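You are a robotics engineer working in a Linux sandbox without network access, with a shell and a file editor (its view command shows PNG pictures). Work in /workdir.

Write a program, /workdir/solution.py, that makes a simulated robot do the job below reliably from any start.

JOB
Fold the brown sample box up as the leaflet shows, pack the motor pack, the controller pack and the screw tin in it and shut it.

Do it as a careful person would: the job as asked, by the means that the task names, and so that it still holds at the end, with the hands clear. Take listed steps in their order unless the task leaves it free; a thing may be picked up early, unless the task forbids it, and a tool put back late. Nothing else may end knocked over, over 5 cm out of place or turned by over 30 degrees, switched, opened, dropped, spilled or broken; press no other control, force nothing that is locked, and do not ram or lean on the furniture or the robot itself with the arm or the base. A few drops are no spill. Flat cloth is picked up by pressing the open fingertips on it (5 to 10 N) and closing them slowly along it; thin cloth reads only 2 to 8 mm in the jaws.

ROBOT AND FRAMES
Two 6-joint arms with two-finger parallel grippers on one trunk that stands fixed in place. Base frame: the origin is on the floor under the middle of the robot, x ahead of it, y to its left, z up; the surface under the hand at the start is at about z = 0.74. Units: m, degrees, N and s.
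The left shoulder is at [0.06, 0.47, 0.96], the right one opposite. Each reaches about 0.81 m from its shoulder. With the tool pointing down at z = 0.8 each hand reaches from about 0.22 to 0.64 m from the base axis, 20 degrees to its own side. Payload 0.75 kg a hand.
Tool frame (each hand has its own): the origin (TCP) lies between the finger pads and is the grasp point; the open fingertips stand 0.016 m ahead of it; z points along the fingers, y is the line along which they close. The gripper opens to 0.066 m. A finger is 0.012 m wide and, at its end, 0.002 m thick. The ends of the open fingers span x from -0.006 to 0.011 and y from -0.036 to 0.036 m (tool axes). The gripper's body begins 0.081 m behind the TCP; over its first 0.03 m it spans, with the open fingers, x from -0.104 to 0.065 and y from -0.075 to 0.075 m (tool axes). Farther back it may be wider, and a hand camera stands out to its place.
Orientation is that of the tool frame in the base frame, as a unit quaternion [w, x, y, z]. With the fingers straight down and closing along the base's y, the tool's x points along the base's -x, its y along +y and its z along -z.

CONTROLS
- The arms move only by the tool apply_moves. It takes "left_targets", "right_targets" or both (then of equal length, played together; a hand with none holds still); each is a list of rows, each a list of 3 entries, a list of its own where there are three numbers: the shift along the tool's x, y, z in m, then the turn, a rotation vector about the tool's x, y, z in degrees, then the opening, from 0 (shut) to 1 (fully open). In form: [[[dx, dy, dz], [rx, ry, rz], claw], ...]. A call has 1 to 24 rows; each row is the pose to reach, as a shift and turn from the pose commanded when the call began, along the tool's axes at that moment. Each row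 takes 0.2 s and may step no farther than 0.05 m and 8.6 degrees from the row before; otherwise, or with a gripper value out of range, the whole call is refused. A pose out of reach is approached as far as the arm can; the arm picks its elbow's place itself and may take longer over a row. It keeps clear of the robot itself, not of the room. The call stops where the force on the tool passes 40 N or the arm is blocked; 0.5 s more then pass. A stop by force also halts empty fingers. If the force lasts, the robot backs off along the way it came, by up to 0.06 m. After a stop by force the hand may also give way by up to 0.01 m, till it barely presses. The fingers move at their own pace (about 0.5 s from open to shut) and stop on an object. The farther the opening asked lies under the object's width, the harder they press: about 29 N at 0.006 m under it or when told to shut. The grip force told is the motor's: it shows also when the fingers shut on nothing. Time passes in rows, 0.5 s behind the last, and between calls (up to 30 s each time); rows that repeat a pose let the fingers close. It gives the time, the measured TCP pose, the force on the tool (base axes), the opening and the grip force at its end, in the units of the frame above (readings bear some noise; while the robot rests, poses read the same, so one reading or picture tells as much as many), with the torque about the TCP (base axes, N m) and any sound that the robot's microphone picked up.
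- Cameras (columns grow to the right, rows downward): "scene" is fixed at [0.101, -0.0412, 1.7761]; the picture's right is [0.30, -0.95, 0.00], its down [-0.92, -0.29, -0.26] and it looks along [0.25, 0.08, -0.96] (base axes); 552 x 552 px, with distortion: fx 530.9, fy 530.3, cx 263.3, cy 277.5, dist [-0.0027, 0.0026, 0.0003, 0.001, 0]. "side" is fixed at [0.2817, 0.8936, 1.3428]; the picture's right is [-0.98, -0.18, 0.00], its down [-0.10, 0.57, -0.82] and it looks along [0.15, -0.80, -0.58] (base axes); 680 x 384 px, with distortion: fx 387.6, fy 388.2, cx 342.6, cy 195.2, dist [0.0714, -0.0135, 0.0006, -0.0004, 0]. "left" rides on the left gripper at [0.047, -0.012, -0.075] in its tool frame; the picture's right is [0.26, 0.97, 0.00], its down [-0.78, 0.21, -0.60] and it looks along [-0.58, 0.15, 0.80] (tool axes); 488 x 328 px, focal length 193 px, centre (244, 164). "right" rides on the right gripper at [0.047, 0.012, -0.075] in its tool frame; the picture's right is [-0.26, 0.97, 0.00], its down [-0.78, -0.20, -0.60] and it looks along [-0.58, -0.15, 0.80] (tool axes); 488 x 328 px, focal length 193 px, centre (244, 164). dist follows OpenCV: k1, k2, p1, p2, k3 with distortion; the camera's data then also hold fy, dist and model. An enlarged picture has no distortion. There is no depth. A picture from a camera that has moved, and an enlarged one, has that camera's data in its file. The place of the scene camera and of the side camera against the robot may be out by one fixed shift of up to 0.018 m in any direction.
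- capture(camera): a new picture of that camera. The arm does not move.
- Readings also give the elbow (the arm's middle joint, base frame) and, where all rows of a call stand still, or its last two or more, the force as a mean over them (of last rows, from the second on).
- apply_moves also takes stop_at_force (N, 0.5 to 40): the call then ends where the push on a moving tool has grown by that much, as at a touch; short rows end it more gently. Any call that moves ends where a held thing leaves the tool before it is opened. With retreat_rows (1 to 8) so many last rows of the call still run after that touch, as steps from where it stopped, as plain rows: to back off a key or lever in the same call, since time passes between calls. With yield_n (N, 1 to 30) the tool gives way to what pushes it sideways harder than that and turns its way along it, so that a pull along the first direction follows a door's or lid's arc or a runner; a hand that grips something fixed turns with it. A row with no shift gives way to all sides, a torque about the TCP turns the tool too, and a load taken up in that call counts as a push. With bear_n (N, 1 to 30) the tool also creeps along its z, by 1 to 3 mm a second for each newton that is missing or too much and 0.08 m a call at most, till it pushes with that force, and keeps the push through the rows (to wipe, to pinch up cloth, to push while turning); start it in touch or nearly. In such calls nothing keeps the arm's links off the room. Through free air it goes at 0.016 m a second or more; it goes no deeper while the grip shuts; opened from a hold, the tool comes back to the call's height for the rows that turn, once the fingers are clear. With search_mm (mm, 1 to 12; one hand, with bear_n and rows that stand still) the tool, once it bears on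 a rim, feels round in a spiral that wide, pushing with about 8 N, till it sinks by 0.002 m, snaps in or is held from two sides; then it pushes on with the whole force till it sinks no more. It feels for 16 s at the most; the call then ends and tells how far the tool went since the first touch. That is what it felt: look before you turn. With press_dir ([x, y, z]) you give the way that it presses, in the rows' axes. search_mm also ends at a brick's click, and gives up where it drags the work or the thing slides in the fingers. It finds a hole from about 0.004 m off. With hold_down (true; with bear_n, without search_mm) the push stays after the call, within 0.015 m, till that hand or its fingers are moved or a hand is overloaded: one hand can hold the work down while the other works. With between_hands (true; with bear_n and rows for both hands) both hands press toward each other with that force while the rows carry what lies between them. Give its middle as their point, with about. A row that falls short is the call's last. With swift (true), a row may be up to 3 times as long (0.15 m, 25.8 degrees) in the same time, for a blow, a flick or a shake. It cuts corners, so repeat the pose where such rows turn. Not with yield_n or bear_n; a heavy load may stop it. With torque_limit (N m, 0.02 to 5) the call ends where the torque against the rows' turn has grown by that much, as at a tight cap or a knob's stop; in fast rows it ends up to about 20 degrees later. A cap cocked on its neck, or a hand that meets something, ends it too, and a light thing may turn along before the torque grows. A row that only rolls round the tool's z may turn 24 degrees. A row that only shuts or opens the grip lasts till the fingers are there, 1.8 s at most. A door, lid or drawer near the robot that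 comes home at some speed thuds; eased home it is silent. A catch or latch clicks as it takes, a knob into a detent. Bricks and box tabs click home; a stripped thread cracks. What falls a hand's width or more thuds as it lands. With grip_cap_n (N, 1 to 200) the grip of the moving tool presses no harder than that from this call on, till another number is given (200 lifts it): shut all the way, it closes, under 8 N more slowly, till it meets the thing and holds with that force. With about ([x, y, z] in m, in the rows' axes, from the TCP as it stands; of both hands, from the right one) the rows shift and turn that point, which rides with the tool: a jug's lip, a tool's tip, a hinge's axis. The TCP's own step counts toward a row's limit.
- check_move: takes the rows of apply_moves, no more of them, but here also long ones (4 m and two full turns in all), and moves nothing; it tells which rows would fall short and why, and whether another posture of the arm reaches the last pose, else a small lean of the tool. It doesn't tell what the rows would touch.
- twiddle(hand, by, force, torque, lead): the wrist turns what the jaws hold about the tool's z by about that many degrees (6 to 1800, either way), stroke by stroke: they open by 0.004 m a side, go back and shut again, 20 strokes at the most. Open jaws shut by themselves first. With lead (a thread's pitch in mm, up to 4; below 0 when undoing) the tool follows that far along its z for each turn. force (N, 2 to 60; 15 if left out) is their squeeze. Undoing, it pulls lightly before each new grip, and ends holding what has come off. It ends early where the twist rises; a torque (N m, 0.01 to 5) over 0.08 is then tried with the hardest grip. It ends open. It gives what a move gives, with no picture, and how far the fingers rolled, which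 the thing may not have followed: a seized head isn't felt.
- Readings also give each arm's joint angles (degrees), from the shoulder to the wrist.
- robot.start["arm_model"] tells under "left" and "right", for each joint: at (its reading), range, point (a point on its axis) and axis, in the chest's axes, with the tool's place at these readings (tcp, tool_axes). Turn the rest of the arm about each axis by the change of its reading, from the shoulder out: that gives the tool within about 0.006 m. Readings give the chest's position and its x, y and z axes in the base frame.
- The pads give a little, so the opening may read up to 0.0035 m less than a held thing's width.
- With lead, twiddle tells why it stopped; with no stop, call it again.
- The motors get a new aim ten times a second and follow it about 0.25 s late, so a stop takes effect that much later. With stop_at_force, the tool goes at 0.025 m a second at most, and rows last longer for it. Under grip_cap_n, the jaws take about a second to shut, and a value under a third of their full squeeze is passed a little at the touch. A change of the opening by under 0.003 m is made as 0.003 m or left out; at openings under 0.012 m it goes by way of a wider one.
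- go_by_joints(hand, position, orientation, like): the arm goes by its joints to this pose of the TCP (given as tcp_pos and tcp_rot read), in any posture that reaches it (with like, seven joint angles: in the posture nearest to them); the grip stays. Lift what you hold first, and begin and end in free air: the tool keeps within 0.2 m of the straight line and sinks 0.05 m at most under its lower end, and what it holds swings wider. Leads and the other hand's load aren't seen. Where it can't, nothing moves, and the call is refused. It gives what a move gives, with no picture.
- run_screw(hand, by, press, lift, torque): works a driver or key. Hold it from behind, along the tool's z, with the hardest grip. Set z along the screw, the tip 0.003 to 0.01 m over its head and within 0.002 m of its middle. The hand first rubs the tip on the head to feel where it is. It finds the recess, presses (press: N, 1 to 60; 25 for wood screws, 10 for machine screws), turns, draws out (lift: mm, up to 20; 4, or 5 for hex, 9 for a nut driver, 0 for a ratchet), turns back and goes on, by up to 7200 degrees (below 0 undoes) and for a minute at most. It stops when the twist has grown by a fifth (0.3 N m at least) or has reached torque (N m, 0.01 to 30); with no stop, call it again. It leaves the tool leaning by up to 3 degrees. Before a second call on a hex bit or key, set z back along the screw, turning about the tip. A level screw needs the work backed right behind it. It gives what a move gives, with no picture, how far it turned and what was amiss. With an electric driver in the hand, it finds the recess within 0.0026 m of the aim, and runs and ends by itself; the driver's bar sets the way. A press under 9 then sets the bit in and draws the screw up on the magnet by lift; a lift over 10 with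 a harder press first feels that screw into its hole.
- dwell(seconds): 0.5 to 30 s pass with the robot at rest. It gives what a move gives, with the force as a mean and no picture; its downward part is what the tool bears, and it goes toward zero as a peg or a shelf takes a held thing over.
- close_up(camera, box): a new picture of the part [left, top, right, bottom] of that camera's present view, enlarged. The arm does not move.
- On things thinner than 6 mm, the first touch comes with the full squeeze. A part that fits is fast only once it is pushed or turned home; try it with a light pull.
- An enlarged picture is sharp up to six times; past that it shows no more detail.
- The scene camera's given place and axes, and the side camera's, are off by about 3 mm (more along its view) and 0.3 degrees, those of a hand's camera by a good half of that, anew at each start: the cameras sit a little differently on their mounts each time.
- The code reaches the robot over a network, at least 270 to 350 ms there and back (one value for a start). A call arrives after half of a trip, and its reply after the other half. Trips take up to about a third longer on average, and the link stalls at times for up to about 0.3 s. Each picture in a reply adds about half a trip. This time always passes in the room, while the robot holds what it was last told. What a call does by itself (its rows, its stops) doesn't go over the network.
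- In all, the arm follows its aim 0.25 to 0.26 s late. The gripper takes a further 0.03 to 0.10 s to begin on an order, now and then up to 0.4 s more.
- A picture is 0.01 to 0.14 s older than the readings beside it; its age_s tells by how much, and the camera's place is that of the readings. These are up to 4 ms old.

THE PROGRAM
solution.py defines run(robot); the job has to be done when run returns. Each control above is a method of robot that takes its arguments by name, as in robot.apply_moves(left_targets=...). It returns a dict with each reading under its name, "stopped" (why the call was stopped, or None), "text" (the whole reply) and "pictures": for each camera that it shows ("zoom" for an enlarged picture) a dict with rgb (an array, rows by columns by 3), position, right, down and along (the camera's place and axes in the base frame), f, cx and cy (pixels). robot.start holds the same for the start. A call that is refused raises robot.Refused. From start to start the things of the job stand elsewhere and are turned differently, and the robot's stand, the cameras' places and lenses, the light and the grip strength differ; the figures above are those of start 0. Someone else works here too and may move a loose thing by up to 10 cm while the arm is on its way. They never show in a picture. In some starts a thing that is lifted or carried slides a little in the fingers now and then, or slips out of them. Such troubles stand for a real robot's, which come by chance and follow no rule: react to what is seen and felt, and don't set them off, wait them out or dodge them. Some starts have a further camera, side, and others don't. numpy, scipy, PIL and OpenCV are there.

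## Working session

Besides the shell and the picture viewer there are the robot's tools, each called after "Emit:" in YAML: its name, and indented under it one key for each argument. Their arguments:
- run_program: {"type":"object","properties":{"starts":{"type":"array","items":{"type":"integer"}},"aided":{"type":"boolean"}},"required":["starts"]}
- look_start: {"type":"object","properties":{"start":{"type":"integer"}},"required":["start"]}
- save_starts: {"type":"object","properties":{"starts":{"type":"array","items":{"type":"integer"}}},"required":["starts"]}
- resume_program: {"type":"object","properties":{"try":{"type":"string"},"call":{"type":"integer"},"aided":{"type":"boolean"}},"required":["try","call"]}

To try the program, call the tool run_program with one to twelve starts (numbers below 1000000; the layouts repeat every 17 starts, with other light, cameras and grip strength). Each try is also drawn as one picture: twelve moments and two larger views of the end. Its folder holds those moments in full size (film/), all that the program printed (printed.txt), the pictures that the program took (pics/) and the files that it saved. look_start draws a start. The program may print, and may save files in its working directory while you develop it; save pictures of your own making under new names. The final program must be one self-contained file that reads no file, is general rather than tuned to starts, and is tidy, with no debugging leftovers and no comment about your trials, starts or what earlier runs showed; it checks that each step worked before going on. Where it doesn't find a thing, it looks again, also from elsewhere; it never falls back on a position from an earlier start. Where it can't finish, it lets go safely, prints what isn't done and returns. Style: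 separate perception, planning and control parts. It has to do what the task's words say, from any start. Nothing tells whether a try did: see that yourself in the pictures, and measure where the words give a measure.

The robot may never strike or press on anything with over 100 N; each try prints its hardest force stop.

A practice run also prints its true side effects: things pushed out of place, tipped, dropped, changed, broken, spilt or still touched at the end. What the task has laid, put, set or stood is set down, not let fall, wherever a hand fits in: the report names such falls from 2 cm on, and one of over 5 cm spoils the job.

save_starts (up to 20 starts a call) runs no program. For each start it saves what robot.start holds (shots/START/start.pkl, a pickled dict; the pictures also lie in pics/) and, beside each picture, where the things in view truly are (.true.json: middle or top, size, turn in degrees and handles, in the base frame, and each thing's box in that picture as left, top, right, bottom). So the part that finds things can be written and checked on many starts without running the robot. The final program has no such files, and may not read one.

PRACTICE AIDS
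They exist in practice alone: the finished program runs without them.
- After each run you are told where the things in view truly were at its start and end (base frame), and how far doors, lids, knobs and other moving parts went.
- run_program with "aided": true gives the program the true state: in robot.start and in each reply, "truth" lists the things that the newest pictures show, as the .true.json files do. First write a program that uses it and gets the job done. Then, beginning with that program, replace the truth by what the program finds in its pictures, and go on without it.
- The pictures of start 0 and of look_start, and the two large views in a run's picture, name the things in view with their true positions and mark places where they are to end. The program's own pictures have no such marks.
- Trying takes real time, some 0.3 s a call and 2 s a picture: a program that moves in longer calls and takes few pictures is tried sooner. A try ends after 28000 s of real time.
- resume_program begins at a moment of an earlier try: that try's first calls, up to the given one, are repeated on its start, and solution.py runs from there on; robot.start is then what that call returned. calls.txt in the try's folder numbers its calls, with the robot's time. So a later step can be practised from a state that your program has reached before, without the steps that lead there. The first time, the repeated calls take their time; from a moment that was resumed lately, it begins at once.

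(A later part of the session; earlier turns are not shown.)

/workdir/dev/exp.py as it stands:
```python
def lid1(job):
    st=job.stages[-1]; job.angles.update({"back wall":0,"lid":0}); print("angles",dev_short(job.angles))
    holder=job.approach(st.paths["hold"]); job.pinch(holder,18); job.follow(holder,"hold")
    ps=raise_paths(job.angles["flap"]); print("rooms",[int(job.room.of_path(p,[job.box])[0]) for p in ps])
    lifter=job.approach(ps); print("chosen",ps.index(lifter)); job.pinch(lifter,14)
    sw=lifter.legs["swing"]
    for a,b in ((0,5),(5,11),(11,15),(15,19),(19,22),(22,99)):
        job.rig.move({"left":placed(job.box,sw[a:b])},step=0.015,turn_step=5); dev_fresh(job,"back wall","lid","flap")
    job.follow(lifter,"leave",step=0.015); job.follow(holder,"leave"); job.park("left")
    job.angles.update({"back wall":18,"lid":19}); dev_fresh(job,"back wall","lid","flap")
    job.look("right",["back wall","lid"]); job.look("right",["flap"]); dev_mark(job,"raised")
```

```bash
cd /workdir && cat src/0_common* src/5_control*
```

```text
"""Folds the flat sample box up, packs the three things into it and shuts it.

The file has five parts: geometry, perception, planning, control and the job.
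Lengths are in metres, angles in degrees and forces in newtons, unless a name
or a comment says otherwise.
"""
import re
from collections import namedtuple
from copy import copy
from itertools import product

import cv2
import numpy as np
from scipy.spatial import cKDTree
from scipy.spatial.transform import Rotation

# =============================================================================
# Geometry
# =============================================================================

MM = 0.001
TABLE = 0.74
UP = np.array([0.0, 0.0, 1.0])
HANDS = ("left", "right")


class Trouble(Exception):
    """A step cannot be done, or did not work."""


def vec(*values):
    return np.array(values, float)


def unit(v):
    return v / np.maximum(np.linalg.norm(v, axis=-1, keepdims=True), 1e-12)


def dot(a, b):
    return (a * b).sum(-1)


def sin(angle):
    return np.sin(np.radians(angle))


def cos(angle):
    return np.cos(np.radians(angle))


def atan(y, x):
    return np.degrees(np.arctan2(y, x))


def wrap(angle, period=360):
    return (angle + period / 2) % period - period / 2


def axis_turn(axis, angle):
    """Rotation matrices about a coordinate axis; the angle may be an array."""
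    i, j = (axis + 1) % 3, (axis + 2) % 3
    turn = np.zeros(np.shape(angle) + (3, 3))
    turn[..., axis, axis] = 1
    turn[..., i, i] = turn[..., j, j] = cos(angle)
    turn[..., j, i] = sin(angle)
    turn[..., i, j] = -sin(angle)
    return turn


def rot_x(angle):
    return axis_turn(0, angle)


def rot_y(angle):
    return axis_turn(1, angle)


def rot_z(angle):
    return axis_turn(2, angle)


def from_rotvec(rotvec):
    return Rotation.from_rotvec(np.radians(rotvec)).as_matrix()


def to_rotvec(matrix):
    return np.degrees(Rotation.from_matrix(matrix).as_rotvec())


def apply(matrices, vectors):
    return (matrices @ np.asarray(vectors)[..., None])[..., 0]


class Place(namedtuple("Place", "x y yaw")):
    """Where a thing lies on the table. Its own frame has z = 0 on the table."""

    @property
    def origin(self):
        return vec(self.x, self.y, TABLE)

    @property
    def turn(self):
        return rot_z(self.yaw)

    def to_base(self, points):
        return np.asarray(points, float) @ self.turn.T + self.origin

    def to_own(self, points):
        return (np.asarray(points, float) - self.origin) @ self.turn

    def toward(self, other, share):
        return Place(*(vec(*self) + share * (vec(*other) - vec(*self))))

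    def distance(self, other, arm=0.15):
        """How far a point `arm` away from the middle is moved, at the most."""
        turned = np.radians(abs(wrap(self.yaw - other.yaw)))
        return np.hypot(self.x - other.x, self.y - other.y) + arm * turned


# The box's frame has its origin under the middle of the base, y toward the lid
# and x toward the side that is far from the robot. Each panel hangs on its
# parent by a crease through `hinge`, from which it extends toward the azimuth
# `out`. Outlines are those of the flat blank; a fold angle of 0 is flat.
CARD = 0.003
Panel = namedtuple("Panel", "parent hinge out outline")


def blank_panels():
    def panel(parent, hinge, out, outline):
        outline = np.array(outline) / 1000
        hull = cv2.convexHull(outline.astype(np.float32), returnPoints=False)[:, 0]
        return Panel(parent, vec(*hinge, 1000 * CARD / 2) / 1000, out, outline[hull])

    def across(*half):
        return list(half) + [(-x, y) for x, y in half]

    panels = {
        "base": panel(None, (0, 0), 0, across((91.5, -76.5), (91.5, 76.5))),
        "front wall": panel("base", (0, -76.5), -90, across((93, -76.5), (93, -126))),
        "wall top": panel("front wall", (0, -126), -90, across((89, -126), (89, -133))),
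        "inner wall": panel("wall top", (0, -133), -90, across((89, -133), (86.3, -179))),
        "back wall": panel("base", (0, 76.5), 90, across((91, 76.5), (91, 125.7))),
        "lid": panel("back wall", (0, 125.7), 90, across((88, 125.7), (88, 268.4))),
        "flap": panel("lid", (0, 268.4), 90, across((82, 268.4), (71, 309))),
    }
    for side, sign, out in (("far", 1, 0), ("near", -1, 180)):
        for name, parent, hinge, way, outline in (
            ("side", "base", (91.5, 0), out,
             [(91.5, -73.5), (140.8, -73.5), (140.8, 73.5), (91.5, 73.5)]),
            ("front ear", side + " side", (116, -73.5), -90,
             [(94.3, -73.5), (94.3, -133), (129, -133), (139, -113.2), (139, -73.5)]),
            ("back ear", side + " side", (116, 73.5), 90,
             [(94.3, 73.5), (139, 73.5), (139, 109.5), (129, 129), (94.3, 129)]),
            ("wing", "lid", (88.5, 197), out,
             [(88, 131.6), (103, 139), (111, 148), (120, 161), (128, 176.5), (128, 246), (88, 262)]),
            ("tab", "inner wall", (50, -179), -90,
             [(33, -179), (35, -182.3), (66, -182.3), (68, -179)]),
        ):
            panels[f"{side} {name}"] = panel(parent, (sign * hinge[0], hinge[1]), way,
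                                             [(sign * x, y) for x, y in outline])
    return panels


PANELS = blank_panels()
SIDES = {"far": 1, "near": -1}


def crease_axis(panel):
    return vec(sin(panel.out), -cos(panel.out), 0)


def panel_frames(place, angles):
    """For each panel, the turn and shift that take flat points to the base frame."""
    frames = {}
    for name, panel in PANELS.items():
        turn, shift = frames[panel.parent] if panel.parent else (place.turn, place.origin)
        if angles.get(name):
            fold = from_rotvec(crease_axis(panel) * angles[name])
            turn, shift = turn @ fold, shift + turn @ (panel.hinge - fold @ panel.hinge)
        frames[name] = turn, shift
    return frames


def box_corners(place, angles):
    """The corners of all panels, in the base frame."""
    return np.vstack([np.c_[PANELS[name].outline, np.full(len(PANELS[name].outline), CARD / 2)]
                      @ turn.T + shift for name, (turn, shift) in panel_frames(place, angles).items()])


# Length (along the thing's own x), width, height, and the turn after which it looks the same.
Item = namedtuple("Item", "length width height period")
ITEMS = {
    "motor pack": Item(0.052, 0.052, 0.022, 90),
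    "controller pack": Item(0.072, 0.038, 0.020, 180),
    "screw tin": Item(0.042, 0.042, 0.020, 15),
}


def item_outline(name):
    item = ITEMS[name]
    if name == "screw tin":
        around = np.arange(0, 360, 22.5)
        return np.c_[cos(around), sin(around)] * item.width / 2
    return np.array([(1, 1), (-1, 1), (-1, -1), (1, -1)]) * vec(item.length, item.width) / 2


def item_radius(name):
    return np.linalg.norm(item_outline(name), axis=1).max()


# =============================================================================
# Control
# =============================================================================

PARKS = {"left": way((0.26, 0.6, 1.02), DOWN, FULL), "right": way((0.26, -0.5, 1.02), DOWN, FULL)}
NO_CAP = 200
Row = namedtuple("Row", "position turn joints sense way")


class Arm:
    """One arm: turns true poses and forces into the commands that its soft joints need."""

    STIFFNESS = np.radians([120, 220, 140, 80, 80, 20])
    FRICTION = vec(0.25, 0.15, 0.4, 0.1, 0.14, 0.3)
    FRICTION_PER_LOAD = vec(0, 0.055, 0, 0, 0, 0)
    DROOP_PER_LOAD = vec(0, 0.115, 0.115, 0, 0, 0)

    def __init__(self, start, hand):
        self.linkage = Linkage(start, hand)
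        self.misalignment = Misalignment(self.linkage)
        self.joints = self.linkage.from_readings(start[hand + "_joint angles"])
        self.sense = np.zeros(6)
        self.claw, self.push, self.at = FULL, np.zeros(3), TIP
        self.commanded = self.linkage.pose(self.joints)

    def aim(self):
        """The true pose that the arm was last sent to."""
        return Way(*self.linkage.pose(self.misalignment.true_joints(self.joints)), self.claw, self.push, self.at)

    def lead(self, joints, sense, push, at):
        """How far the command has to be ahead of the joints: for friction, weight and the push."""
        tcp, turn, points, axes = self.linkage.chain(joints)
        load = self.linkage.weight_torques(joints)
        levers = np.cross(axes, (tcp + apply(turn, at))[..., None, :] - points)
        return ((self.FRICTION + self.FRICTION_PER_LOAD * np.abs(load)) * sense
                - self.DROOP_PER_LOAD * load + apply(levers, push) / self.STIFFNESS)

    def rows(self, ways, step, turn_step):
        """Commands that lead through the ways in steps no longer than those given."""
        fine, last = [], self.aim()
        for goal in ways:
            turned = to_rotvec(last.turn.T @ goal.turn)
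            count = max(np.linalg.norm(goal.position - last.position) / step, np.linalg.norm(turned) / turn_step,
                        np.linalg.norm(goal.push - last.push) / 4, 1)
            for share in np.linspace(0, 1, int(np.ceil(count - 1e-3)) + 1)[1:]:
                fine.append(Way(last.position + share * (goal.position - last.position),
                                last.turn @ from_rotvec(share * turned), last.claw + share * (goal.claw - last.claw),
                                last.push + share * (goal.push - last.push), goal.at))
            last = goal
        positions, turns, _, pushes, ats = (np.array(column) for column in zip(*fine))
        true_joints, spare = self.linkage.solve(positions, turns)
        joints = self.misalignment.motor_joints(true_joints)
        moves = np.diff(np.vstack([self.joints, joints]), axis=0)
        if spare.min() < -3.9 or np.abs(moves).max() > 60:
            raise Trouble("a pose is out of the arm's reach")
        senses = [self.sense]
        for move in moves:
            senses.append(np.clip(senses[-1] + move / 0.08, -1, 1))
        senses = np.array(senses[1:])
        commands = self.linkage.pose(joints + self.lead(joints, senses, pushes, ats))
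        return self.within_limits([Row(*row) for row in zip(*commands, joints, senses, fine)])

    def within_limits(self, rows):
        result, (position, turn) = [], self.commanded
        for row in rows:
            shift, turned = row.position - position, to_rotvec(turn.T @ row.turn)
            count = int(max(np.linalg.norm(shift) / 0.0495, np.linalg.norm(turned) / 8.5)) + 1
            result += [row._replace(position=position + shift * k / count, turn=turn @ from_rotvec(turned * k / count))
                       for k in range(1, count + 1)]
            position, turn = row.position, row.turn
        return result

    def targets(self, rows):
        position, turn = self.commanded
        return [[((row.position - position) @ turn).tolist(), to_rotvec(turn.T @ row.turn).tolist(),
                 float(np.clip(row.way.claw / FULL, 0, 1))] for row in rows]

    def sent_to(self, row):
        self.commanded, self.joints, self.sense = (row.position, row.turn), row.joints, row.sense
        self.claw, self.push, self.at = row.way[2:]

    def halted_at(self, joints):
        """After a stop the robot holds the arm where it is, without any push."""
        self.joints, self.sense, self.push = joints, np.zeros(6), np.zeros(3)
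        self.commanded = self.linkage.pose(joints + self.lead(joints, self.sense, self.push, self.at))

    def rests_at(self, position, turn):
        """Corrects the belief about the command by where the free arm has come to rest."""
        lead = self.lead(self.joints, self.sense, self.push, self.at)
        expected, expected_turn = self.linkage.pose(self.linkage.solve(*self.commanded)[0] - lead)
        self.commanded = (self.commanded[0] + 0.8 * (position - expected),
                          from_rotvec(0.8 * to_rotvec(turn @ expected_turn.T)) @ self.commanded[1])


class Rig:
    """Both arms, and the calls to the robot."""

    def __init__(self, robot):
        self.robot, self.readings = robot, robot.start
        self.arms = {hand: Arm(robot.start, hand) for hand in HANDS}
        self.heard = ""

    def call(self, name, **arguments):
        try:
            reply = getattr(self.robot, name)(**arguments)
        except self.robot.Refused as refusal:
            raise Trouble(f"the robot refused a call: {refusal}") from None
        if "left_tcp_pos" in reply:
            self.readings = reply
        self.heard += "".join(line for line in reply["text"].splitlines() if line.startswith("heard"))
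        dev_call(self, name, reply)  # DEV
        return reply

    def read_pose(self, hand):
        w, x, y, z = self.readings[hand + "_tcp_rot"]
        return vec(*self.readings[hand + "_tcp_pos"]), Rotation.from_quat([x, y, z, w]).as_matrix()

    def read_joints(self, hand):
        return self.arms[hand].linkage.from_readings(self.readings[hand + "_joint angles"])

    def opening(self, hand):
        return self.readings[hand + "_opening"]

    def true_point(self, hand, at):
        """Where a point of the tool truly is."""
        arm, joints, (position, turn) = self.arms[hand], self.read_joints(hand), self.read_pose(hand)
        read, read_turn = arm.linkage.pose(joints)
        true, true_turn = arm.linkage.pose(arm.misalignment.true_joints(joints))
        return position + true - read + true_turn @ read_turn.T @ turn @ at

    def borne(self, hand):
        """How hard the hand presses down, by the robot's rough reading."""
        return self.readings[hand + "_wrist_force"][2]

    def lag(self, hand):
        """From where the hand was sent to where it is."""
        aim = self.arms[hand].aim()
        return self.true_point(hand, aim.at) - aim.position - aim.turn @ aim.at

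    def move(self, legs, step=0.025, turn_step=6, hold=0, cap=None, carrying=False):
        """Moves one hand or both along ways. Returns False if what is carried gets away.

        The robot also stops when card springs out of the jaws; the move then goes on.
        """
        rows = {hand: self.arms[hand].rows(ways, step, turn_step) for hand, ways in legs.items()}
        count = max(map(len, rows.values())) + hold
        rows = {hand: own + own[-1:] * (count - len(own)) for hand, own in rows.items()}
        options = {"grip_cap_n": cap} if cap else {}
        for first in range(0, count, 24):
            parts = {hand: own[first:first + 24] for hand, own in rows.items()}
            targets = {hand + "_targets": self.arms[hand].targets(part) for hand, part in parts.items()}
            stopped = self.call("apply_moves", **targets, **options)["stopped"]
            told_row = re.search(r"row (\d+)", stopped or "")
            reached = int(told_row.group(1)) if told_row else 24
            for hand, part in parts.items():
                self.arms[hand].sent_to(part[:reached][-1])
            dev_moved(self, parts, stopped)  # DEV
            if stopped:
                rest = {hand: [arm.aim()] for hand, arm in self.arms.items() if arm.push.any()}
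                rest |= {hand: [row.way for row in own[min(first + reached, count - 1):]] for hand, own in rows.items()}
                for hand, arm in self.arms.items():
                    arm.halted_at(self.read_joints(hand))
                if "held thing" not in stopped:
                    raise Trouble(f"a move was {stopped}")
                return not carrying and self.move(rest, step, turn_step)
        return True

    def settle(self, hand):
        self.arms[hand].rests_at(*self.read_pose(hand))

    def jump(self, hand, goal):
        """Goes by the joints, after which the arm's posture and command are known for sure."""
        arm = self.arms[hand]
        joints = arm.misalignment.motor_joints(arm.linkage.solve(goal.position, goal.turn)[0])
        position, turn = arm.linkage.pose(joints)
        x, y, z, w = Rotation.from_matrix(turn).as_quat().tolist()
        self.call("go_by_joints", hand=hand, position=position.tolist(), orientation=[w, x, y, z],
                  like=arm.linkage.to_readings(joints))
        arm.sent_to(Row(position, turn, joints, np.zeros(6), raised(goal, 0, claw=arm.claw)))

    def travel(self, hand, goal, clearance):
        """Goes through free air to above the goal, and down to it."""
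        arm = self.arms[hand]
        start, above = (raised(w, max(0, TABLE + 0.1 - w.position[2])) for w in (arm.aim(), goal))
        route = plan_route(arm.linkage, start, above, clearance)
        self.move({hand: route}, step=0.045, turn_step=8, cap=NO_CAP)
        if np.abs(self.read_joints(hand) - arm.joints).max() > 20:
            self.jump(hand, above)
        self.settle(hand)
        if above.position[2] > goal.position[2] + 0.002:
            self.move({hand: [goal]})
            self.settle(hand)

    def withdraw(self, hand):
        """Lets go of whatever the hand bears on or holds, and lifts it clear."""
        aim = self.arms[hand].aim()
        if aim.position[2] < TABLE + 0.2:
            loose = raised(aim, 0, claw=min(FULL, self.opening(hand) + 0.016))
            self.move({hand: [loose] * 3 + [raised(loose, max(0.04, TABLE + 0.11 - aim.position[2]))]}, step=0.015)


class Eyes:
    """Takes pictures and gives them their cameras' true places."""

    def __init__(self, rig):
        self.rig = rig
        self.scene_data = rig.robot.start["pictures"]["scene"]
        self.scene_error = np.zeros(6)
        self.whites = {}

    def take(self, camera, box=None):
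        if box is None:
            data = self.rig.call("capture", camera=camera)["pictures"][camera]
        else:
            data = self.rig.call("close_up", camera=camera, box=box)["pictures"]["zoom"]
        return Picture(data, self.whites.get(camera))

    def scene(self):
        picture = self.take("scene")
        self.whites.setdefault("scene", picture.white)
        return picture.moved(self.scene_error)

    def close_up(self, points, margin=0.03):
        """The part of the scene camera's view that holds the points."""
        whole = Picture(self.scene_data, np.ones(3)).moved(self.scene_error)
        pixels, border = whole.project(points), margin / whole.pixel_size(points).mean()
        half = min(np.ptp(pixels, axis=0).max() / 2 + border, whole.size.min() / 2)
        middle = np.clip((pixels.min(0) + pixels.max(0)) / 2, half, whole.size - half)
        return self.take("scene", np.r_[middle - half, middle + half].tolist()).moved(self.scene_error)

    def from_hand(self, hand):
        picture = self.take(hand)
        error = self.rig.arms[hand].misalignment.camera_error(self.rig.read_joints(hand), picture.position)
        return picture.moved(error)


class Folder:
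    """Folds up a panel that lies on the table, with one hand astride its crease."""

    def __init__(self, job, path):
        self.job, self.rig, self.path, self.hand = job, job.rig, path, path.hand
        self.foot = self.roll = 0

    def move(self, ways, **options):
        return self.rig.move({self.hand: placed(self.job.box, ways)}, **options)

    def way(self, roll, gap, **more):
        return self.path.way(self.foot, roll, gap, **more)

    def inset_for(self, angle):
        """How far inside the crease to stand, so that the outer finger just clears the panel."""
        if angle < 6:
            return self.path.first_inset
        return min(0.026, FULL - self.path.length * cos(angle) - 0.006)

    def true_foot(self):
        point = self.rig.true_point(self.hand, fingertip(-self.path.flip, self.rig.opening(self.hand)))
        return ((self.job.box.to_own(point) - self.path.hinge) @ self.path.frame)[0]

    def hover(self, angle):
        self.foot = -self.inset_for(angle)
        self.job.travel(self.hand, placed(self.job.box, [self.way(0, FULL, lift=0.008)])[0])

    def stand(self, inset, roll, force):
        """Sets the fingertips down. Returns the push at which they bear with about that force."""
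        self.foot, self.roll = -inset, roll
        self.move([self.way(roll, FULL, lift=0.005)], step=0.012)
        self.move([self.way(roll, FULL), self.way(roll, FULL, press=14)], step=0.004)
        press = np.clip(14 + (force - self.rig.borne(self.hand)) / 1.3, 12, 27)
        self.move([self.way(roll, FULL, press=press)])
        return press

    def release(self):
        """Opens and rolls back, with the inner fingertip staying on its spot."""
        gap, before = self.rig.opening(self.hand), self.true_foot()
        count = max(3, int((FULL - gap) / 0.0045))
        self.move([self.way(self.roll, gap, press=9)]
                  + [self.way(self.roll * (1 - k / count), min(FULL, gap + max(0.004, (FULL - gap) * (k + 1) / count)),
                              press=9) for k in range(count)] + [self.way(0, FULL, press=9)], turn_step=6.5)
        self.foot += self.true_foot() - before
        self.move([self.way(0, FULL), self.way(0, FULL, lift=0.004)], step=0.004)

    def lift(self):
        """Pinches the flat panel by its edge and rolls it up. Returns the angle to expect."""
        inset, length = self.path.first_inset, self.path.length
        press = self.stand(inset, -2, 29)
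        claw = inset + length - 0.014
        self.move([self.way(-2, inset + length - 0.001, claw=claw, press=press)], hold=5, cap=8)
        gap = self.rig.opening(self.hand)
        arc = self.path.lift_arc(gap + 0.0005 - length) if gap > claw + 0.003 else []
        if arc:
            self.move([self.way(roll, gap, claw=claw, press=press) for roll in (-2.7, -3.3, -3.3)]
                      + [self.way(roll, width, claw=claw, press=press, pull=6)
                         for roll, width, _ in [(-3.1, gap, 0)] + arc], turn_step=3.2)
            self.roll, self.foot = arc[-1][0], self.true_foot()
        held = bool(arc) and self.rig.opening(self.hand) > claw + 0.002
        self.release()
        return springs_back_to(arc[-1][2]) if held else 0

    def turn(self, angle, goal):
        """Bends the raised panel on toward the goal. Returns the angle to expect."""
        inset = self.inset_for(max(angle, 6))
        press = self.stand(inset, 0, 26)
        arc = self.path.turn_arc(inset, angle)
        self.roll, gap, reached = arc[-1]
        steep = reached - self.roll >= 50
        claw = gap - (0.003 if steep else 0.009)
        self.move([self.way(roll, width, claw=claw, press=press, pull=pull)
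                   for roll, width, pull in [(0, arc[0][1], 0)] * 4 + [(*point[:2], 3) for point in arc]],
                  turn_step=4, cap=6)
        if steep:
            arc, reached = self.path.overfold_arc(inset, reached, self.roll, claw, goal)
            self.roll = arc[-1][0]
            self.move([self.way(roll, width, claw=arc[-1][1] - 0.003 if k >= len(arc) - 2 else width,
                                press=press, pull=3) for k, (roll, width) in enumerate(arc)],
                      turn_step=5, hold=4, cap=16)
        self.release()
        return springs_back_to(reached)

    def flatten(self):
        """Lays a standing panel right over, so that it springs back to the upright only."""
        press = self.stand(self.path.length + 0.01, 22, 26)
        self.move([self.way(22, gap, press=press, pull=3) for gap in np.linspace(0.0625, 0.028, 9)]
                  + [self.way(roll, 0.028, press=press) for roll in np.linspace(22, 5, 6)], hold=2, cap=20)
        self.move([self.way(22, 0.028, press=9)], turn_step=5)
        self.move([self.way(22, gap, press=9) for gap in np.linspace(0.033, FULL, 7)]
                  + [self.way(22, FULL), self.way(22, FULL, lift=0.004)])
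        return 93
```

```bash
cd /workdir && cat src/4_planner* dev/devblock.py dev/lg.py dev/lid.py
```

```text
# =============================================================================
# Planning: where the box and the things are to lie, and how the hands get there
# =============================================================================

# A stage of the job: the paths that it needs (one of each list), the angles that it leaves,
# and the creases to measure when it has gone wrong.
Stage = namedtuple("Stage", "name paths angles creases")


def plan_stages():
    def fold(name, along, length, roll, angle):
        return Stage(name, {"fold": astride_paths("left", name, along, length, roll)}, {name: angle}, [name])

    def ears(name, hold, end, paths, angle):
        names = [f"{side} {end} ear" for side in SIDES]
        return Stage(name, {"hold": hold, **dict(zip(names, paths))}, dict.fromkeys(names, angle), names)

    return [
        fold("far side", 0.02, 0.0493, 44, 75),
        fold("near side", -0.02, 0.0493, 44, 75),
        ears("back ears", hold_paths("right", -0.11), "back", [ear_paths("left", x, 1) for x in SIDES.values()], 75),
        ears("front ears", hold_paths("left", 0.15), "front", [ear_paths("right", x, -1) for x in SIDES.values()], 75),
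        Stage("front wall", {"fold": astride_paths("right", "inner wall", 0, 0.046, 40),
                             "hold": [side_grip_path("left", -1, 0.03, 25, spin, 10) for spin in (90, -90)],
                             "roll": roll_paths(), "seat": seat_paths()},
              {"front wall": 89, "wall top": 86, "inner wall": 94, "far side": 90, "near side": 90,
               "far front ear": 90, "near front ear": 90}, ["front wall", "inner wall"]),
        ears("ears tucked", top_press_paths(), "back", [tuck_paths(x) for x in SIDES.values()], 88),
        fold("near wing", -0.013, 0.0395, 44, 93),
        fold("far wing", 0.013, 0.0395, 44, 93),
        fold("flap", 0, 0.0406, 35, 45),
        Stage("packing", {name: slot_paths(name) for name in ITEMS}, {}, []),
        Stage("lid", {"hold": front_grip_paths(), "raise": raise_paths(), "push": lid_push_paths(),
                      "guide": flap_push_paths()}, {"back wall": 90, "lid": 90, "flap": 90}, ["back wall", "lid"]),
    ]


def box_points(place, angles, cell=0.02):
    return thinned(BoxModel(place, angles).from_flat(RIMS.panel, RIMS.point), cell)


def item_points(name, place):
    rim = item_rim(name)[0]
    return place.to_base(np.vstack([rim, rim * (0.5, 0.5, 1), rim * (1, 1, 0.4)]))


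def spread(places, points):
    """Points given in a thing's own frame, for each of the places (rows of x, y, yaw)."""
    origins = np.insert(places[:, :2], 2, TABLE, 1)
    return points @ np.swapaxes(rot_z(places[:, 2]), 1, 2) + origins[:, None]


def passage(start, goal, step=0.02):
    count = int(start.distance(goal) / step) + 2
    return [start.toward(goal, share) for share in np.linspace(0, 1, count)]


class Room:
    """Tells how much room paths leave to the arms' limits and the fixed things.

    Room is in mm; a degree left to a joint counts for two.
    """

    def __init__(self, linkages, table, leaflet):
        self.linkages, self.table, self.leaflet = linkages, table, leaflet

    def clearance(self, points):
        stand = np.maximum(points[..., 0] - STAND_FRONT, points[..., 2] - STAND_TOP)
        return np.minimum(stand + 0.01, self.leaflet.clearance(points)) / MM

    def of_path(self, path, places):
        places = np.array(places, float).reshape(-1, 3)
        joints, spare = self.linkages[path.hand].solve(spread(places, path.positions),
                                                       rot_z(places[:, 2])[:, None] @ path.turns)
        wraps = (np.abs(np.diff(joints, axis=1)) > 120).any((1, 2))
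        room = np.where(wraps, -50, 2 * spare.min(1))
        hopeful = room > -20
        swept = spread(places[hopeful], path.swept)
        on_table = self.table.depth(swept[:, path.swept[:, 2] < 0.008]).min(1, initial=1) / MM + 15
        room[hopeful] = np.minimum.reduce([room[hopeful], self.clearance(swept).min(1), on_table])
        return room

    def of_box(self, angles, places):
        points = spread(np.array(places), box_points(Place(0, 0, 0), angles) - TABLE * UP)
        tall = points[:, points[0, :, 2] > STAND_UNDER - 0.005]
        base = spread(np.array(places), np.insert(PANELS["base"].outline, 2, 0, 1))
        return np.minimum.reduce([self.leaflet.clearance(points).min(1) / MM + 5,
                                  self.clearance(tall).min(1, initial=99), self.table.depth(base).min(1) / MM + 15])

    def choose(self, paths, places):
        """The first path that has good room at all the places, else the one with the most."""
        rooms = [self.of_path(path, places).min() - 0.5 * k for k, path in enumerate(paths)]
        best = int(np.argmax(np.minimum(rooms, 16)))
        if rooms[best] + 0.5 * best < 0:
            raise Trouble("no hand has room to work there")
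        return paths[best]


class BoxPlanner:
    """Chooses where the box lies in each stage, with as few moves as the room allows."""

    MOVE = 1.5
    BEST = Place(0.39, 0.02, -5)

    def __init__(self, room, stages):
        self.room, self.stages = room, stages
        self.shapes = [{}]
        for stage in stages:
            self.shapes.append(self.shapes[-1] | stage.angles)
        self.drags, self.carries = drag_paths(), {side: carry_paths(side) for side in SIDES}
        self.spots = np.array(list(product(np.arange(0.35, 0.481, 0.01), np.arange(-0.1, 0.29, 0.02))))
        self.grid = np.array([(*spot, yaw) for spot in self.spots for yaw in range(-25, 21, 5)])
        self.least = np.zeros(len(stages) + 1)
        self.grid_costs = self.costs(self.grid, 0, learn=True)

    def stage_room(self, index, places):
        room = self.room.of_box(self.shapes[index], places)
        for paths in self.stages[index].paths.values():
            best = np.full(len(places), -99.0)
            for k, path in enumerate(paths):
                open_ = (room > 0) & (best < 25)
                if open_.any():
                    best[open_] = np.maximum(best[open_], self.room.of_path(path, places[open_]) - k // 2)
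            room = np.minimum(room, best)
        return room

    def costs(self, places, first, learn=False):
        """For each stage from `first` on: the cost of the rest of the job, begun at the places."""
        odd = np.linalg.norm((places - self.BEST) * (1, 0.6, 0.002), axis=1)
        costs, ahead = {}, np.zeros(len(places))
        for index in range(len(self.stages) - 1, first - 1, -1):
            room = self.stage_room(index, places)
            own = (np.maximum(22 - room, 0) / 12)**2 + odd + np.where(room < 3, 50, 0)
            costs[index] = ahead = own + np.minimum(ahead, self.least[index + 1] + self.MOVE)
            if learn:
                self.least[index] = ahead.min()
        return costs

    def movers(self, index):
        """The paths by which the box can be moved before a stage."""
        raised_sides = [side for side in ("near", "far") if f"{side} side" in self.shapes[index]]
        return [path for side in raised_sides for path in self.carries[side]] or self.drags

    def next_place(self, index, place):
        """Where to do a stage, and the path by which to move the box there (None to stay)."""
        staying = self.costs(np.array([place]), index)[index][0]
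        if index == 0:
            places = np.insert(self.spots, 2, place.yaw, 1)
            costs = self.costs(places, 0)[0]
        else:
            places, costs = self.grid, self.grid_costs[index]
        costs = costs + self.MOVE + 2 * np.hypot(*(places[:, :2] - place[:2]).T)
        for k in np.argsort(costs)[:60]:
            if costs[k] >= staying:
                break
            steps = passage(place, Place(*places[k]))
            room = self.room.of_box(self.shapes[index], steps)
            if room.min() >= min(room[0] - 1, 8):
                try:
                    return steps[-1], self.room.choose(self.movers(index), steps)
                except Trouble:
                    continue
        return place, None

    def needed_area(self, index, place):
        """Low points that the box and the hands sweep from a stage on."""
        points = []
        for k in range(index, len(self.stages)):
            goal = self.next_place(k, place)[0]
            points += [box_points(step, self.shapes[k]) for step in passage(place, goal, 0.03)]
            place = goal
            if self.stages[k].name != "packing":
                points += [place.to_base(paths[0].swept) for paths in self.stages[k].paths.values()]
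        points = np.vstack(points)
        return thinned(points[points[:, 2] < TABLE + 0.04, :2], 0.01)


# One move of a thing: the path, and its frame's places on the way.
Transfer = namedtuple("Transfer", "path steps")


class ItemPlanner:
    """Plans how a thing gets into its slot, or out of the way."""

    def __init__(self, room):
        self.room = room
        self.spots = np.array(list(product(np.arange(0.25, 0.66, 0.015), np.arange(-0.45, 0.15, 0.015))))
        self.spots = self.spots[room.table.depth(self.spots) > 0.045]
        self.spots = self.spots[room.leaflet.clearance(np.insert(self.spots, 2, TABLE, 1)) > 0.06]

    def clear_of(self, path, places, obstacles):
        """The room of a path, counting the loose things round it, too."""
        places = np.array(places).reshape(-1, 3)
        gaps = obstacles.query(spread(places, path.swept), distance_upper_bound=0.03)[0].min(1)
        return np.minimum(self.room.of_path(path, places), 2 * gaps / MM - 10)

    def grasps(self, name, place, obstacles, tilts):
        """(cost, path, place of the path's frame) for the grasps that there is room for."""
        starts = [place._replace(yaw=place.yaw + spin) for spin in range(0, 360, ITEMS[name].period)]
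        for hand, tilt in product(HANDS, tilts):
            path = grasp_path(hand, tilt)
            for start, room in zip(starts, self.clear_of(path, starts, obstacles)):
                if room > 4:
                    yield abs(tilt) / 20 + max(20 - room, 0) / 8 + (hand == "left"), path, start

    def first_possible(self, options):
        for _, path, start, goal in sorted(options, key=lambda option: option[0])[:80]:
            turn = wrap(goal.yaw - start.yaw)
            for yaw in (turn, turn - 360 * np.sign(turn)):
                steps = passage(start, goal._replace(yaw=start.yaw + yaw))
                poses = np.array(steps)
                joints = self.room.linkages[path.hand].solve(
                    spread(poses, path.positions), rot_z(poses[:, 2])[:, None] @ path.turns)[0]
                if self.room.of_path(path, steps).min() > 2 and np.abs(np.diff(joints, axis=0)).max() < 60:
                    return Transfer(path, steps)
        return None

    def into_box(self, name, place, box, obstacles):
        slot = box.to_base((*SLOTS[name], 0))
        goals = [Place(*slot[:2], box.yaw + spin) for spin in (90, -90)]
        return self.first_possible([
            (cost + abs(wrap(goal.yaw - start.yaw)) / 120 + max(20 - room, 0) / 8, path, start, goal)
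            for cost, path, start in self.grasps(name, place, obstacles, (0, 10, -10, 20, -20))
            for goal, room in zip(goals, self.room.of_path(path, goals)) if room > 3])

    def spot_costs(self, name, place, area, others):
        """Prefers near spots that are outside the area and easy for the right hand."""
        shoulder = self.room.linkages["right"].shoulder[:2]
        free = cKDTree(area).query(self.spots)[0] - item_radius(name)
        apart = np.min([np.hypot(*(self.spots - other[:2]).T) for other in others] + [free * 0 + 1], 0)
        return (np.where(free < 0.012, 20, 0) + 60 * np.maximum(0.035 - free, 0)
                + np.where(apart < 0.075, 99, 0) + 30 * np.maximum(0.11 - apart, 0)
                + 30 * np.maximum(np.hypot(*(self.spots - shoulder).T) - 0.57, 0)
                + 30 * np.maximum(0.3 - self.spots[:, 0], 0) + 2 * np.hypot(*(self.spots - place[:2]).T))

    def aside(self, name, place, area, others, box_area, obstacles):
        """A grasp that takes a thing out of an area, or at least to an easier spot."""
        costs = self.spot_costs(name, place, area, others)
        costs[cKDTree(box_area).query(self.spots)[0] < item_radius(name) + 0.01] = 99
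        order = np.argsort(costs)
        order = order[costs[order] < 90]
        options, best = [], {}
        for cost, path, start in self.grasps(name, place, obstacles, (0, 10, -10, 20, -20, 35, -35)):
            if cost < best.get(path, (99,))[0]:
                best[path] = cost, start
        for path, (cost, start) in best.items():
            for turn in (0, 45, -45, 90, -90):
                goals = np.insert(self.spots[order], 2, start.yaw + turn, 1)
                for k in np.flatnonzero(self.room.of_path(path, goals) > 10)[:3]:
                    if self.clear_of(path, goals[k], obstacles)[0] > 4:
                        options.append((cost + costs[order[k]] + abs(turn) / 120, path, start, Place(*goals[k])))
        return self.first_possible(options)

    def nudge(self, name, place, area, obstacles):
        """Slides a thing that no hand can grasp toward the right hand's easy reach."""
        free, options = cKDTree(area), []
        for heading, length in product(range(0, 360, 20), (0.04, 0.07, 0.1)):
            goal = Place(place.x + length * cos(heading), place.y + length * sin(heading), place.yaw)
            outlines = np.array([step.to_base(item_rim(name)[0])[:, :2] for step in passage(place, goal, 0.01)])
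            gaps = free.query(outlines)[0].min(1)
            if gaps[1:].min() > min(gaps[0] - 0.002, 0.008) and self.room.table.depth(vec(*goal)) > 0.03:
                cost = 30 * (max(0.3 - goal.x, 0) + max(np.hypot(goal.x - 0.06, goal.y + 0.47) - 0.55, 0)) + length
                options.append((cost, goal))
        moves = []
        for hand, tilt in product(HANDS, (0, 20, 35, -20, -35)):
            path = nudge_path(hand, tilt, ITEMS[name].height)
            starts = [place._replace(yaw=yaw) for yaw in range(0, 360, 20)]
            for start, room in zip(starts, self.clear_of(path, starts, obstacles)):
                moves += [(cost + abs(tilt) / 60 + max(20 - room, 0) / 8, path, start, goal._replace(yaw=start.yaw))
                          for cost, goal in sorted(options)[:4] if room > 4]
        return self.first_possible(moves)


def plan_route(linkage, start, goal, clearance):
    """Ways from one pose to another through free air, with the wrist turning as its joints allow.

    `clearance` gives the room in mm that points have.
    """
    ends = [linkage.solve(w.position, w.turn)[0] for w in (start, goal)]
    count = int(max(np.abs(ends[1] - ends[0]).max() / 10, np.linalg.norm(goal.position - start.position) / 0.03)) + 2
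    shares = np.linspace(0, 1, count)[:, None]
    by_joints, turns = linkage.pose(ends[0] + shares * (ends[1] - ends[0]))
    claws = np.interp(shares[:, 0], (0, 1), (start.claw, goal.claw))
    bulge = np.minimum(3 * np.minimum(shares, 1 - shares), 1)
    best = (-np.inf, None)
    for rise, back, line in product((0, 0.03, 0.06, 0.1, 0.15), (0, 0.06, 0.12), (True, False)):
        positions = start.position + shares * (goal.position - start.position) if line else by_joints
        positions = positions + bulge * vec(-back, 0, 0) + rise * UP
        joints, spare = linkage.solve(positions, turns)
        if spare[1:-1].min(initial=9) < 1 or np.abs(np.diff(joints, axis=0)).max() > 45:
            continue
        room = clearance(np.array([gripper_points(*pose) for pose in zip(positions, turns, claws)])).min(1)
        if rise and min(spare[0], spare[-1]) < 1:
            continue
        score = min(room.min(), 20) - 30 * rise - 20 * back - (not line)
        if score > best[0]:
            best = (score, [Way(*pose, np.zeros(3), goal.at) for pose in zip(positions, turns, claws)])
        if room.min() >= 20:
            break
    if best[0] < -8:
        raise Trouble("no free route for the hand")
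    return best[1] + [goal]



# ---- development block (stripped from the final program)
import pickle as _pk, time as _tm, traceback as _tb, sys as _sys
DEVCFG = {}
D = dict(n=0, truth={}, pics=0, looks=[], t0=_tm.time(), job=None)
TRUE_NAMES = {n: n.replace("far", "right").replace("near", "left").replace(" wing", " lid wing").replace("flap", "lid flap") for n in PANELS}
_log = open("log.txt", "w")
np.set_printoptions(precision=4, suppress=True, linewidth=220)
_print = print
def print(*a):
    dev_note(*a)
    if not str(a[0]).startswith(("calib", "items")): _print(*[str(x)[:150] for x in a])
def dev_note(*a):
    _print(D["n"], *[round(float(x), 4) if isinstance(x, (float, np.floating)) else x for x in a], file=_log, flush=True)
def dev_take(reply):
    for t in reply.get("truth") or []:
        D["truth"][t["name"].replace("brown sample box", "").strip() or "box"] = dict(t, n=D["n"])
def dev_call(rig, name, reply):
    D["n"] += 1; dev_take(reply)
    if name in ("capture", "close_up"): D["pics"] += 1
def dev_true():
    return {n: D["truth"][t]["now"] for n, t in TRUE_NAMES.items() if t in D["truth"] and "now" in D["truth"][t]}
def dev_short(a, ref=None):
    nm = lambda k: {"lid": "lid", "flap": "flap", "far wing": "fw_", "near wing": "nw_"}.get(k) or "".join(w[0] for w in k.split()).upper()
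    return " ".join(f"{nm(k)}={v:.0f}" for k, v in a.items() if (abs(v) > .9 if ref is None else abs(v - ref.get(k, 0)) > 1.5))
def dev_moved(rig, parts, stopped):
    f = _sys._getframe(2); names = []
    while f and len(names) < 2:
        if f.f_code.co_name not in ("move", "follow", "together"): names.append(f.f_code.co_name)
        elif f.f_code.co_name == "follow": names.append("+".join(f.f_locals["legs"]))
        elif f.f_code.co_name == "together": names.append(str(f.f_locals["names"][0] or f.f_locals["names"][1]))
        f = f.f_back
    a = dev_true(); b = D["truth"].get("box", {})
    s = " | ".join(f"{h[0]} lag {(rig.lag(h) * 1000).round().astype(int)} F {np.round(rig.readings[h + '_wrist_force']).astype(int)} op {rig.opening(h) * 1000:.1f}/{rig.readings[h + '_grasp_force']:.0f}" for h in parts)
    heard = [l for l in rig.readings["text"].splitlines() if "heard" in l]
    dev_note("/".join(names[::-1]), s, dev_short(a, D.get("shown", {})), *heard, *(["STOP " + stopped] if stopped else []))
    D["shown"] = {k: (v if abs(v - D.get("shown", {}).get(k, 0)) > 1.5 else D.get("shown", {}).get(k, 0)) for k, v in a.items()}
def dev_angles(job, angles):
    D["prior"] = (tuple(job.box), dict(angles))
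def dev_abort(name):
    import os
    if int(os.getcwd().rsplit("_start", 1)[1].split("_")[0]) in DEVCFG.get(name, ()) and not D.get(name):
        D[name] = 1; raise Trouble("dev abort " + name)
def dev_looked(job, views, fit, creases):
    b = D["truth"].get("box"); e = ""
    if b: e = f"vs true {((np.array(fit.place[:2]) - b['centre'][:2]) * 1000).round(1)} {fit.place.yaw - b['yaw']:.1f} tilt {b.get('tilt')}"
    dev_note("LOOK", np.round(fit.place, 3), e, f"{fit.matched}/{fit.expected}", "hand", (fit.errors[1:] * 1000).round(1).ravel(), [(c, round(job.angles[c]), dev_true().get(c)) for c in creases])
    D["looks"].append(dict(n=D["n"], pics=D["pics"], stage=job.done, cams=[(v[0].position, v[0].axes, v[0].white, v[0].focal, v[0].centre) for v in views], prior=D["prior"], creases=list(creases), true=dev_true(), age={n: D["n"] - D["truth"][t]["n"] for n, t in TRUE_NAMES.items() if t in D["truth"]}, box=b, place=tuple(fit.place),
                           hands={h: tuple(job.rig.arms[h].aim()[:3]) for h in HANDS}, joints={h: job.rig.read_joints(h) for h in HANDS}, items={k: tuple(v) for k, v in job.items.items()}))
    _pk.dump(D["looks"], open("looks.pkl", "wb"))
def dev_items(job):
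    dev_note("ITEMS", [(n[:3], np.round(p, 3), ((np.array(p[:2]) - D["truth"][n]["centre"][:2]) * 1000).round() if n in D["truth"] else None) for n, p in job.items.items()])
class _P(_pk.Pickler):
    def reducer_override(self, o):
        if isinstance(o, type) and globals().get(o.__name__) is o and o.__name__ not in ("cKDTree", "Rotation"): return eval, (f"__import__('builtins')._DEVG['{o.__name__}']",)
        return NotImplemented
def dev_checkpoint(job):
    dev_note("STAGE", job.stages[job.done].name, "clock", job.rig.readings["clock"], "real", round(_tm.time() - D["t0"]), "cpu", round(_tm.process_time()))
    keep = dict(arms=job.rig.arms, err=job.eyes.scene_error, whites=job.eyes.whites, scene=job.eyes.scene_data, readings={k: v for k, v in job.rig.readings.items() if k != "pictures"}, table=job.room.table, leaflet=job.room.leaflet,
                own={k: v for k, v in vars(job).items() if k not in ("rig", "eyes", "stages", "room", "box_planner", "item_planner")}, truth=D["truth"], n=D["n"])
    _P(open(f"check{job.done}.pkl", "wb")).dump(keep)
    if job.done >= DEVCFG.get("until", 99): raise Trouble("dev stop")
def dev_mark(job, name):
    dev_note("MARK", name)
    _P(open(f"mark_{name}.pkl", "wb")).dump(dict(arms=job.rig.arms, readings={k: v for k, v in job.rig.readings.items() if k != "pictures"},
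        own={k: v for k, v in vars(job).items() if k not in ("rig", "eyes", "stages", "room", "box_planner", "item_planner")}, truth=D["truth"], n=D["n"]))
def dev_start(job, robot):
    import builtins; builtins._DEVG = globals()
    dev_take(robot.start)
    if "resume" in DEVCFG:
        import os, glob
        st = os.getcwd().rsplit("_start", 1)[1].split("_")[0]
        k = _pk.load(open(glob.glob("/workdir/runs/%03d*_start%s/check%d.pkl" % (DEVCFG["resume"][0], st, DEVCFG["resume"][1]))[0], "rb"))
        job.rig.arms, job.eyes.scene_error, job.eyes.whites, job.eyes.scene_data = k["arms"], k["err"], k["whites"], k["scene"]
        job.rig.readings = k["readings"]; vars(job).update(k["own"]); D["truth"] = k["truth"]; D["n"] = k["n"]
        job.room = Room({h: a.linkage for h, a in job.rig.arms.items()}, k["table"], k["leaflet"])
        job.box_planner, job.item_planner = BoxPlanner(job.room, job.stages), ItemPlanner(job.room)
    if "at" in DEVCFG:
        k = _pk.load(open(DEVCFG["at"], "rb")); job.rig.arms = k["arms"]; job.rig.readings = k["readings"]; vars(job).update(k["own"]); D["truth"] = k["truth"]; D["n"] = k["n"]
    if "exp" in DEVCFG:
        exec(open("/workdir/dev/exp.py").read(), globals()); globals()[DEVCFG["exp"]](job); job.done = 99
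    return job
def dev_fresh(job, *names):
    for n in names:
        if D["truth"].get(TRUE_NAMES[n], {}).get("n") != D["n"]:
            a = job.angles | dev_true(); m = BoxModel(job.box, a); c = m.panel_corners()[m.NAMES.index(n)].mean(0)
            job.eyes.close_up(c[None], 0.03)
    dev_note("TRUE", [(n, dev_true().get(n), D["n"] - D["truth"].get(TRUE_NAMES[n], {}).get("n", 0)) for n in names], "tilt", D["truth"]["box"].get("tilt"))
    return dev_true()
def dev_end(job):
    print("END", job.done, dev_short(dev_true()), f"clock {job.rig.readings['clock']:.0f} real {_tm.time() - D['t0']:.0f} cpu {_tm.process_time():.0f}")
_run = run
def run(robot):
    if "resume" in DEVCFG:
        robot.start = dict(_pk.load(open("/workdir/shots/0/start.pkl", "rb")), **{k: v for k, v in robot.start.items() if k != "pictures"})
    try: _run(robot)
    except Exception:
        dev_note(_tb.format_exc()); _print(_tb.format_exc()[-400:])
import sys,glob,re
# usage: lg.py run start stage [maxlines] [regex-exclude]
run,st,stage=sys.argv[1:4]; mx=int(sys.argv[4]) if len(sys.argv)>4 else 60
ex=sys.argv[5] if len(sys.argv)>5 else 'travel|park'
for s in st.split(','):
    f=glob.glob(f'/workdir/runs/{run}*_start{s}/log.txt')[0]; print('==',s)
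    on=stage=='-'; n=0
    for l in open(f):
        if ' STAGE ' in l and stage!='-': on=stage in l
        if on and (not re.search(ex,l) or 'STOP' in l or re.search(r'[A-Z]=',l)):
            l=re.sub(r'hand \[[^\]]*\]','',l.rstrip()); l=re.sub(r'\s+',' ',l).replace('[ ','[').replace('roll_front_wall/','').replace('work_on_ears/','')
            print(l[:170]); n+=1
            if n>=mx: break
import sys,glob,re
run=sys.argv[1]; att=int(sys.argv[3]) if len(sys.argv)>3 else 1
for s in sys.argv[2].split(','):
    print('==',s); a=1; on=False; last=''
    for l in open(glob.glob(f'/workdir/runs/{run}*_start{s}/log.txt')[0]):
        if ' STAGE ' in l: on='STAGE lid' in l
        if not on: continue
        if 'attempt' in l:
            if a==att: print(l.strip()[:90])
            a+=1
        if a!=att: continue
        l=re.sub(r'\s+',' ',re.sub(r'hand \[[^\]]*\]','',l.rstrip())).replace('[ ','[')
        if re.match(r"\d+ shut/",l): last=re.sub(r' (op [\d.]+/\d+)| (BW|lid|flap|nw_)=\d+|lag |shut/','',l)
        elif ' TRUE ' in l:
            print(last[:100],'=>',*[round(float(v)) for v in re.findall(r"', (-?[\d.]+),",l)],'t'+l.split('tilt ')[1]); last=''
        elif 'LOOK' in l and "('" in l: print(l.split(' vs true')[1].replace('back wall','BW'))
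```

```bash
cd /workdir && python3 dev/lid.py 064 0,1,3,4,6,9,13,14,15 | grep -E "==|over|meet|bend|enter|home"
```

```text
== 0
452 over r [-2 2 0] F [0 0 -3] => 91 61 37 96 t0
455 meet l [2 0 3] F [3 -1 -1] | r [0 -1 0] F [-2 -5 3] => 87 68 67 96 t0
456 bend l [2 1 3] F [0 3 0] | r [1 7 7] F [-3 -6 1] => 86 65 126 96 t0
== 1
441 over r [-2 2 -1] F [0 -1 -4] => 91 63 40 95 t0
444 meet l [1 -1 1] F [3 -1 -1] | r [-1 -1 -1] F [-3 -5 3] => 88 69 68 95 t0
445 bend l [1 -1 2] F [2 4 1] | r [1 4 7] F [-3 -8 1] => 87 65 128 95 t0
446 enter l [0 -5 1] F [-2 3 2] | r [-3 1 -4] F [1 0 2] NBE=90 => 87 84 112 95 t0
448 home l [0 -2 -2] F [-2 3 0] | r [-4 2 -3] F [1 1 3] FBE=90 => 88 94 86 95 t0
== 3
423 over r [-1 0 -1] F [-1 -1 -2] => 90 61 37 95 t0
426 meet l [3 -1 2] F [3 -2 -2] | r [2 -2 -1] F [-3 -4 3] => 90 72 45 95 t0
427 bend l [4 1 3] F [0 3 -2] | r [4 3 8] F [-2 -4 1] NBE=90 => 90 73 39 95 t0
428 enter l [-3 -6 3] F [-3 4 0] | r [-4 6 4] F [-1 0 10] => 89 90 4 95 t0
429 home l [-1 -1 1] F [-2 4 -1] | r [0 14 23] F [-8 -5 35] flap=-52 => 87 95 -52 95 t0
== 4
466 over r [1 0 -1] F [0 -1 -2] => 91 59 34 94 t0
469 meet l [-1 0 3] F [1 -1 -1] | r [0 0 0] F [-2 -3 2] => 89 73 37 94 t0
470 bend l [-2 -2 5] F [2 -1 -2] | r [-1 13 10] F [-3 -2 2] => 91 70 34 94 t0
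471 enter l [-3 -2 1] F [-2 4 2] | r [-4 8 5] F [-3 0 12] => 89 90 0 94 t0
== 6
439 over r [0 0 -1] F [0 0 -2] => 91 59 38 96 t0
442 meet l [2 0 3] F [2 -2 0] | r [1 -2 -2] F [-2 -5 3] => 88 66 66 96 t0
443 bend l [2 1 3] F [2 2 -1] | r [2 5 7] F [-2 -6 2] => 87 63 122 96 t0
444 enter l [-2 -6 4] F [-1 3 1] | r [-3 -1 -4] F [1 0 2] => 90 80 109 96 t0
445 home l [-2 -2 0] F [-2 2 0] | r [-4 1 -3] F [0 2 2] => 89 92 88 96 t0
== 9
442 over r [-2 0 0] F [-1 -1 -2] => 91 59 39 96 t0
445 meet l [1 -1 3] F [2 0 1] | r [0 -3 -1] F [-3 -4 3] => 87 68 68 96 t0
446 bend l [1 -1 3] F [1 3 -1] | r [-1 6 7] F [-3 -6 0] => 85 64 121 96 t0
447 enter l [-1 -7 4] F [-1 2 2] | r [-4 2 -4] F [1 1 3] => 91 80 116 96 t0
449 home l [-2 -2 -1] F [-2 2 1] | r [-3 1 -2] F [0 1 3] FBE=90 NBE=90 => 89 93 87 96 t0
== 13
437 over r [-1 2 0] F [0 0 -2] => 91 61 40 94 t0
440 meet l [4 1 2] F [2 -1 -1] | r [0 2 1] F [-3 -4 3] => 89 66 74 94 t0
441 bend l [4 2 2] F [0 4 -1] | r [1 8 8] F [-3 -6 3] => 87 64 131 94 t0
442 enter l [1 -2 2] F [-3 4 1] | r [-3 1 -2] F [0 0 3] => 87 83 107 94 t0
444 home l [0 1 -2] F [-3 4 0] | r [-3 2 0] F [0 0 2] NBE=90 => 88 92 88 94 t0
== 14
456 over r [-1 -2 1] F [-1 -1 -3] => 91 63 40 97 t0
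459 meet l [2 -1 1] F [2 -1 -1] | r [-1 -3 -2] F [-3 -5 3] => 89 65 70 97 t0
460 bend l [2 0 1] F [0 4 -2] | r [0 4 6] F [-3 -6 2] => 88 64 127 97 t0
461 enter l [2 -6 3] F [-2 2 2] | r [-2 -2 -5] F [2 1 3] FBE=91 NBE=90 => 87 84 110 97 t0
463 home l [-1 -3 -1] F [-2 3 1] | r [-4 -1 -3] F [-1 1 2] => 88 93 86 97 t0
== 15
430 over r [-2 1 1] F [-1 -1 -2] => 91 60 38 94 t0
433 meet l [1 0 2] F [3 -1 -1] | r [0 0 -1] F [-3 -4 3] => 88 68 70 94 t0
434 bend l [1 1 3] F [2 2 0] | r [1 5 7] F [-2 -6 2] => 86 64 124 94 t0
435 enter l [0 -3 2] F [-1 3 2] | r [-1 0 -4] F [2 -1 1] FBE=90 NBE=90 => 87 84 104 94 t0
437 home l [-2 0 -2] F [-2 3 0] | r [-2 1 -2] F [0 0 3] => 88 93 86 94 t0
```

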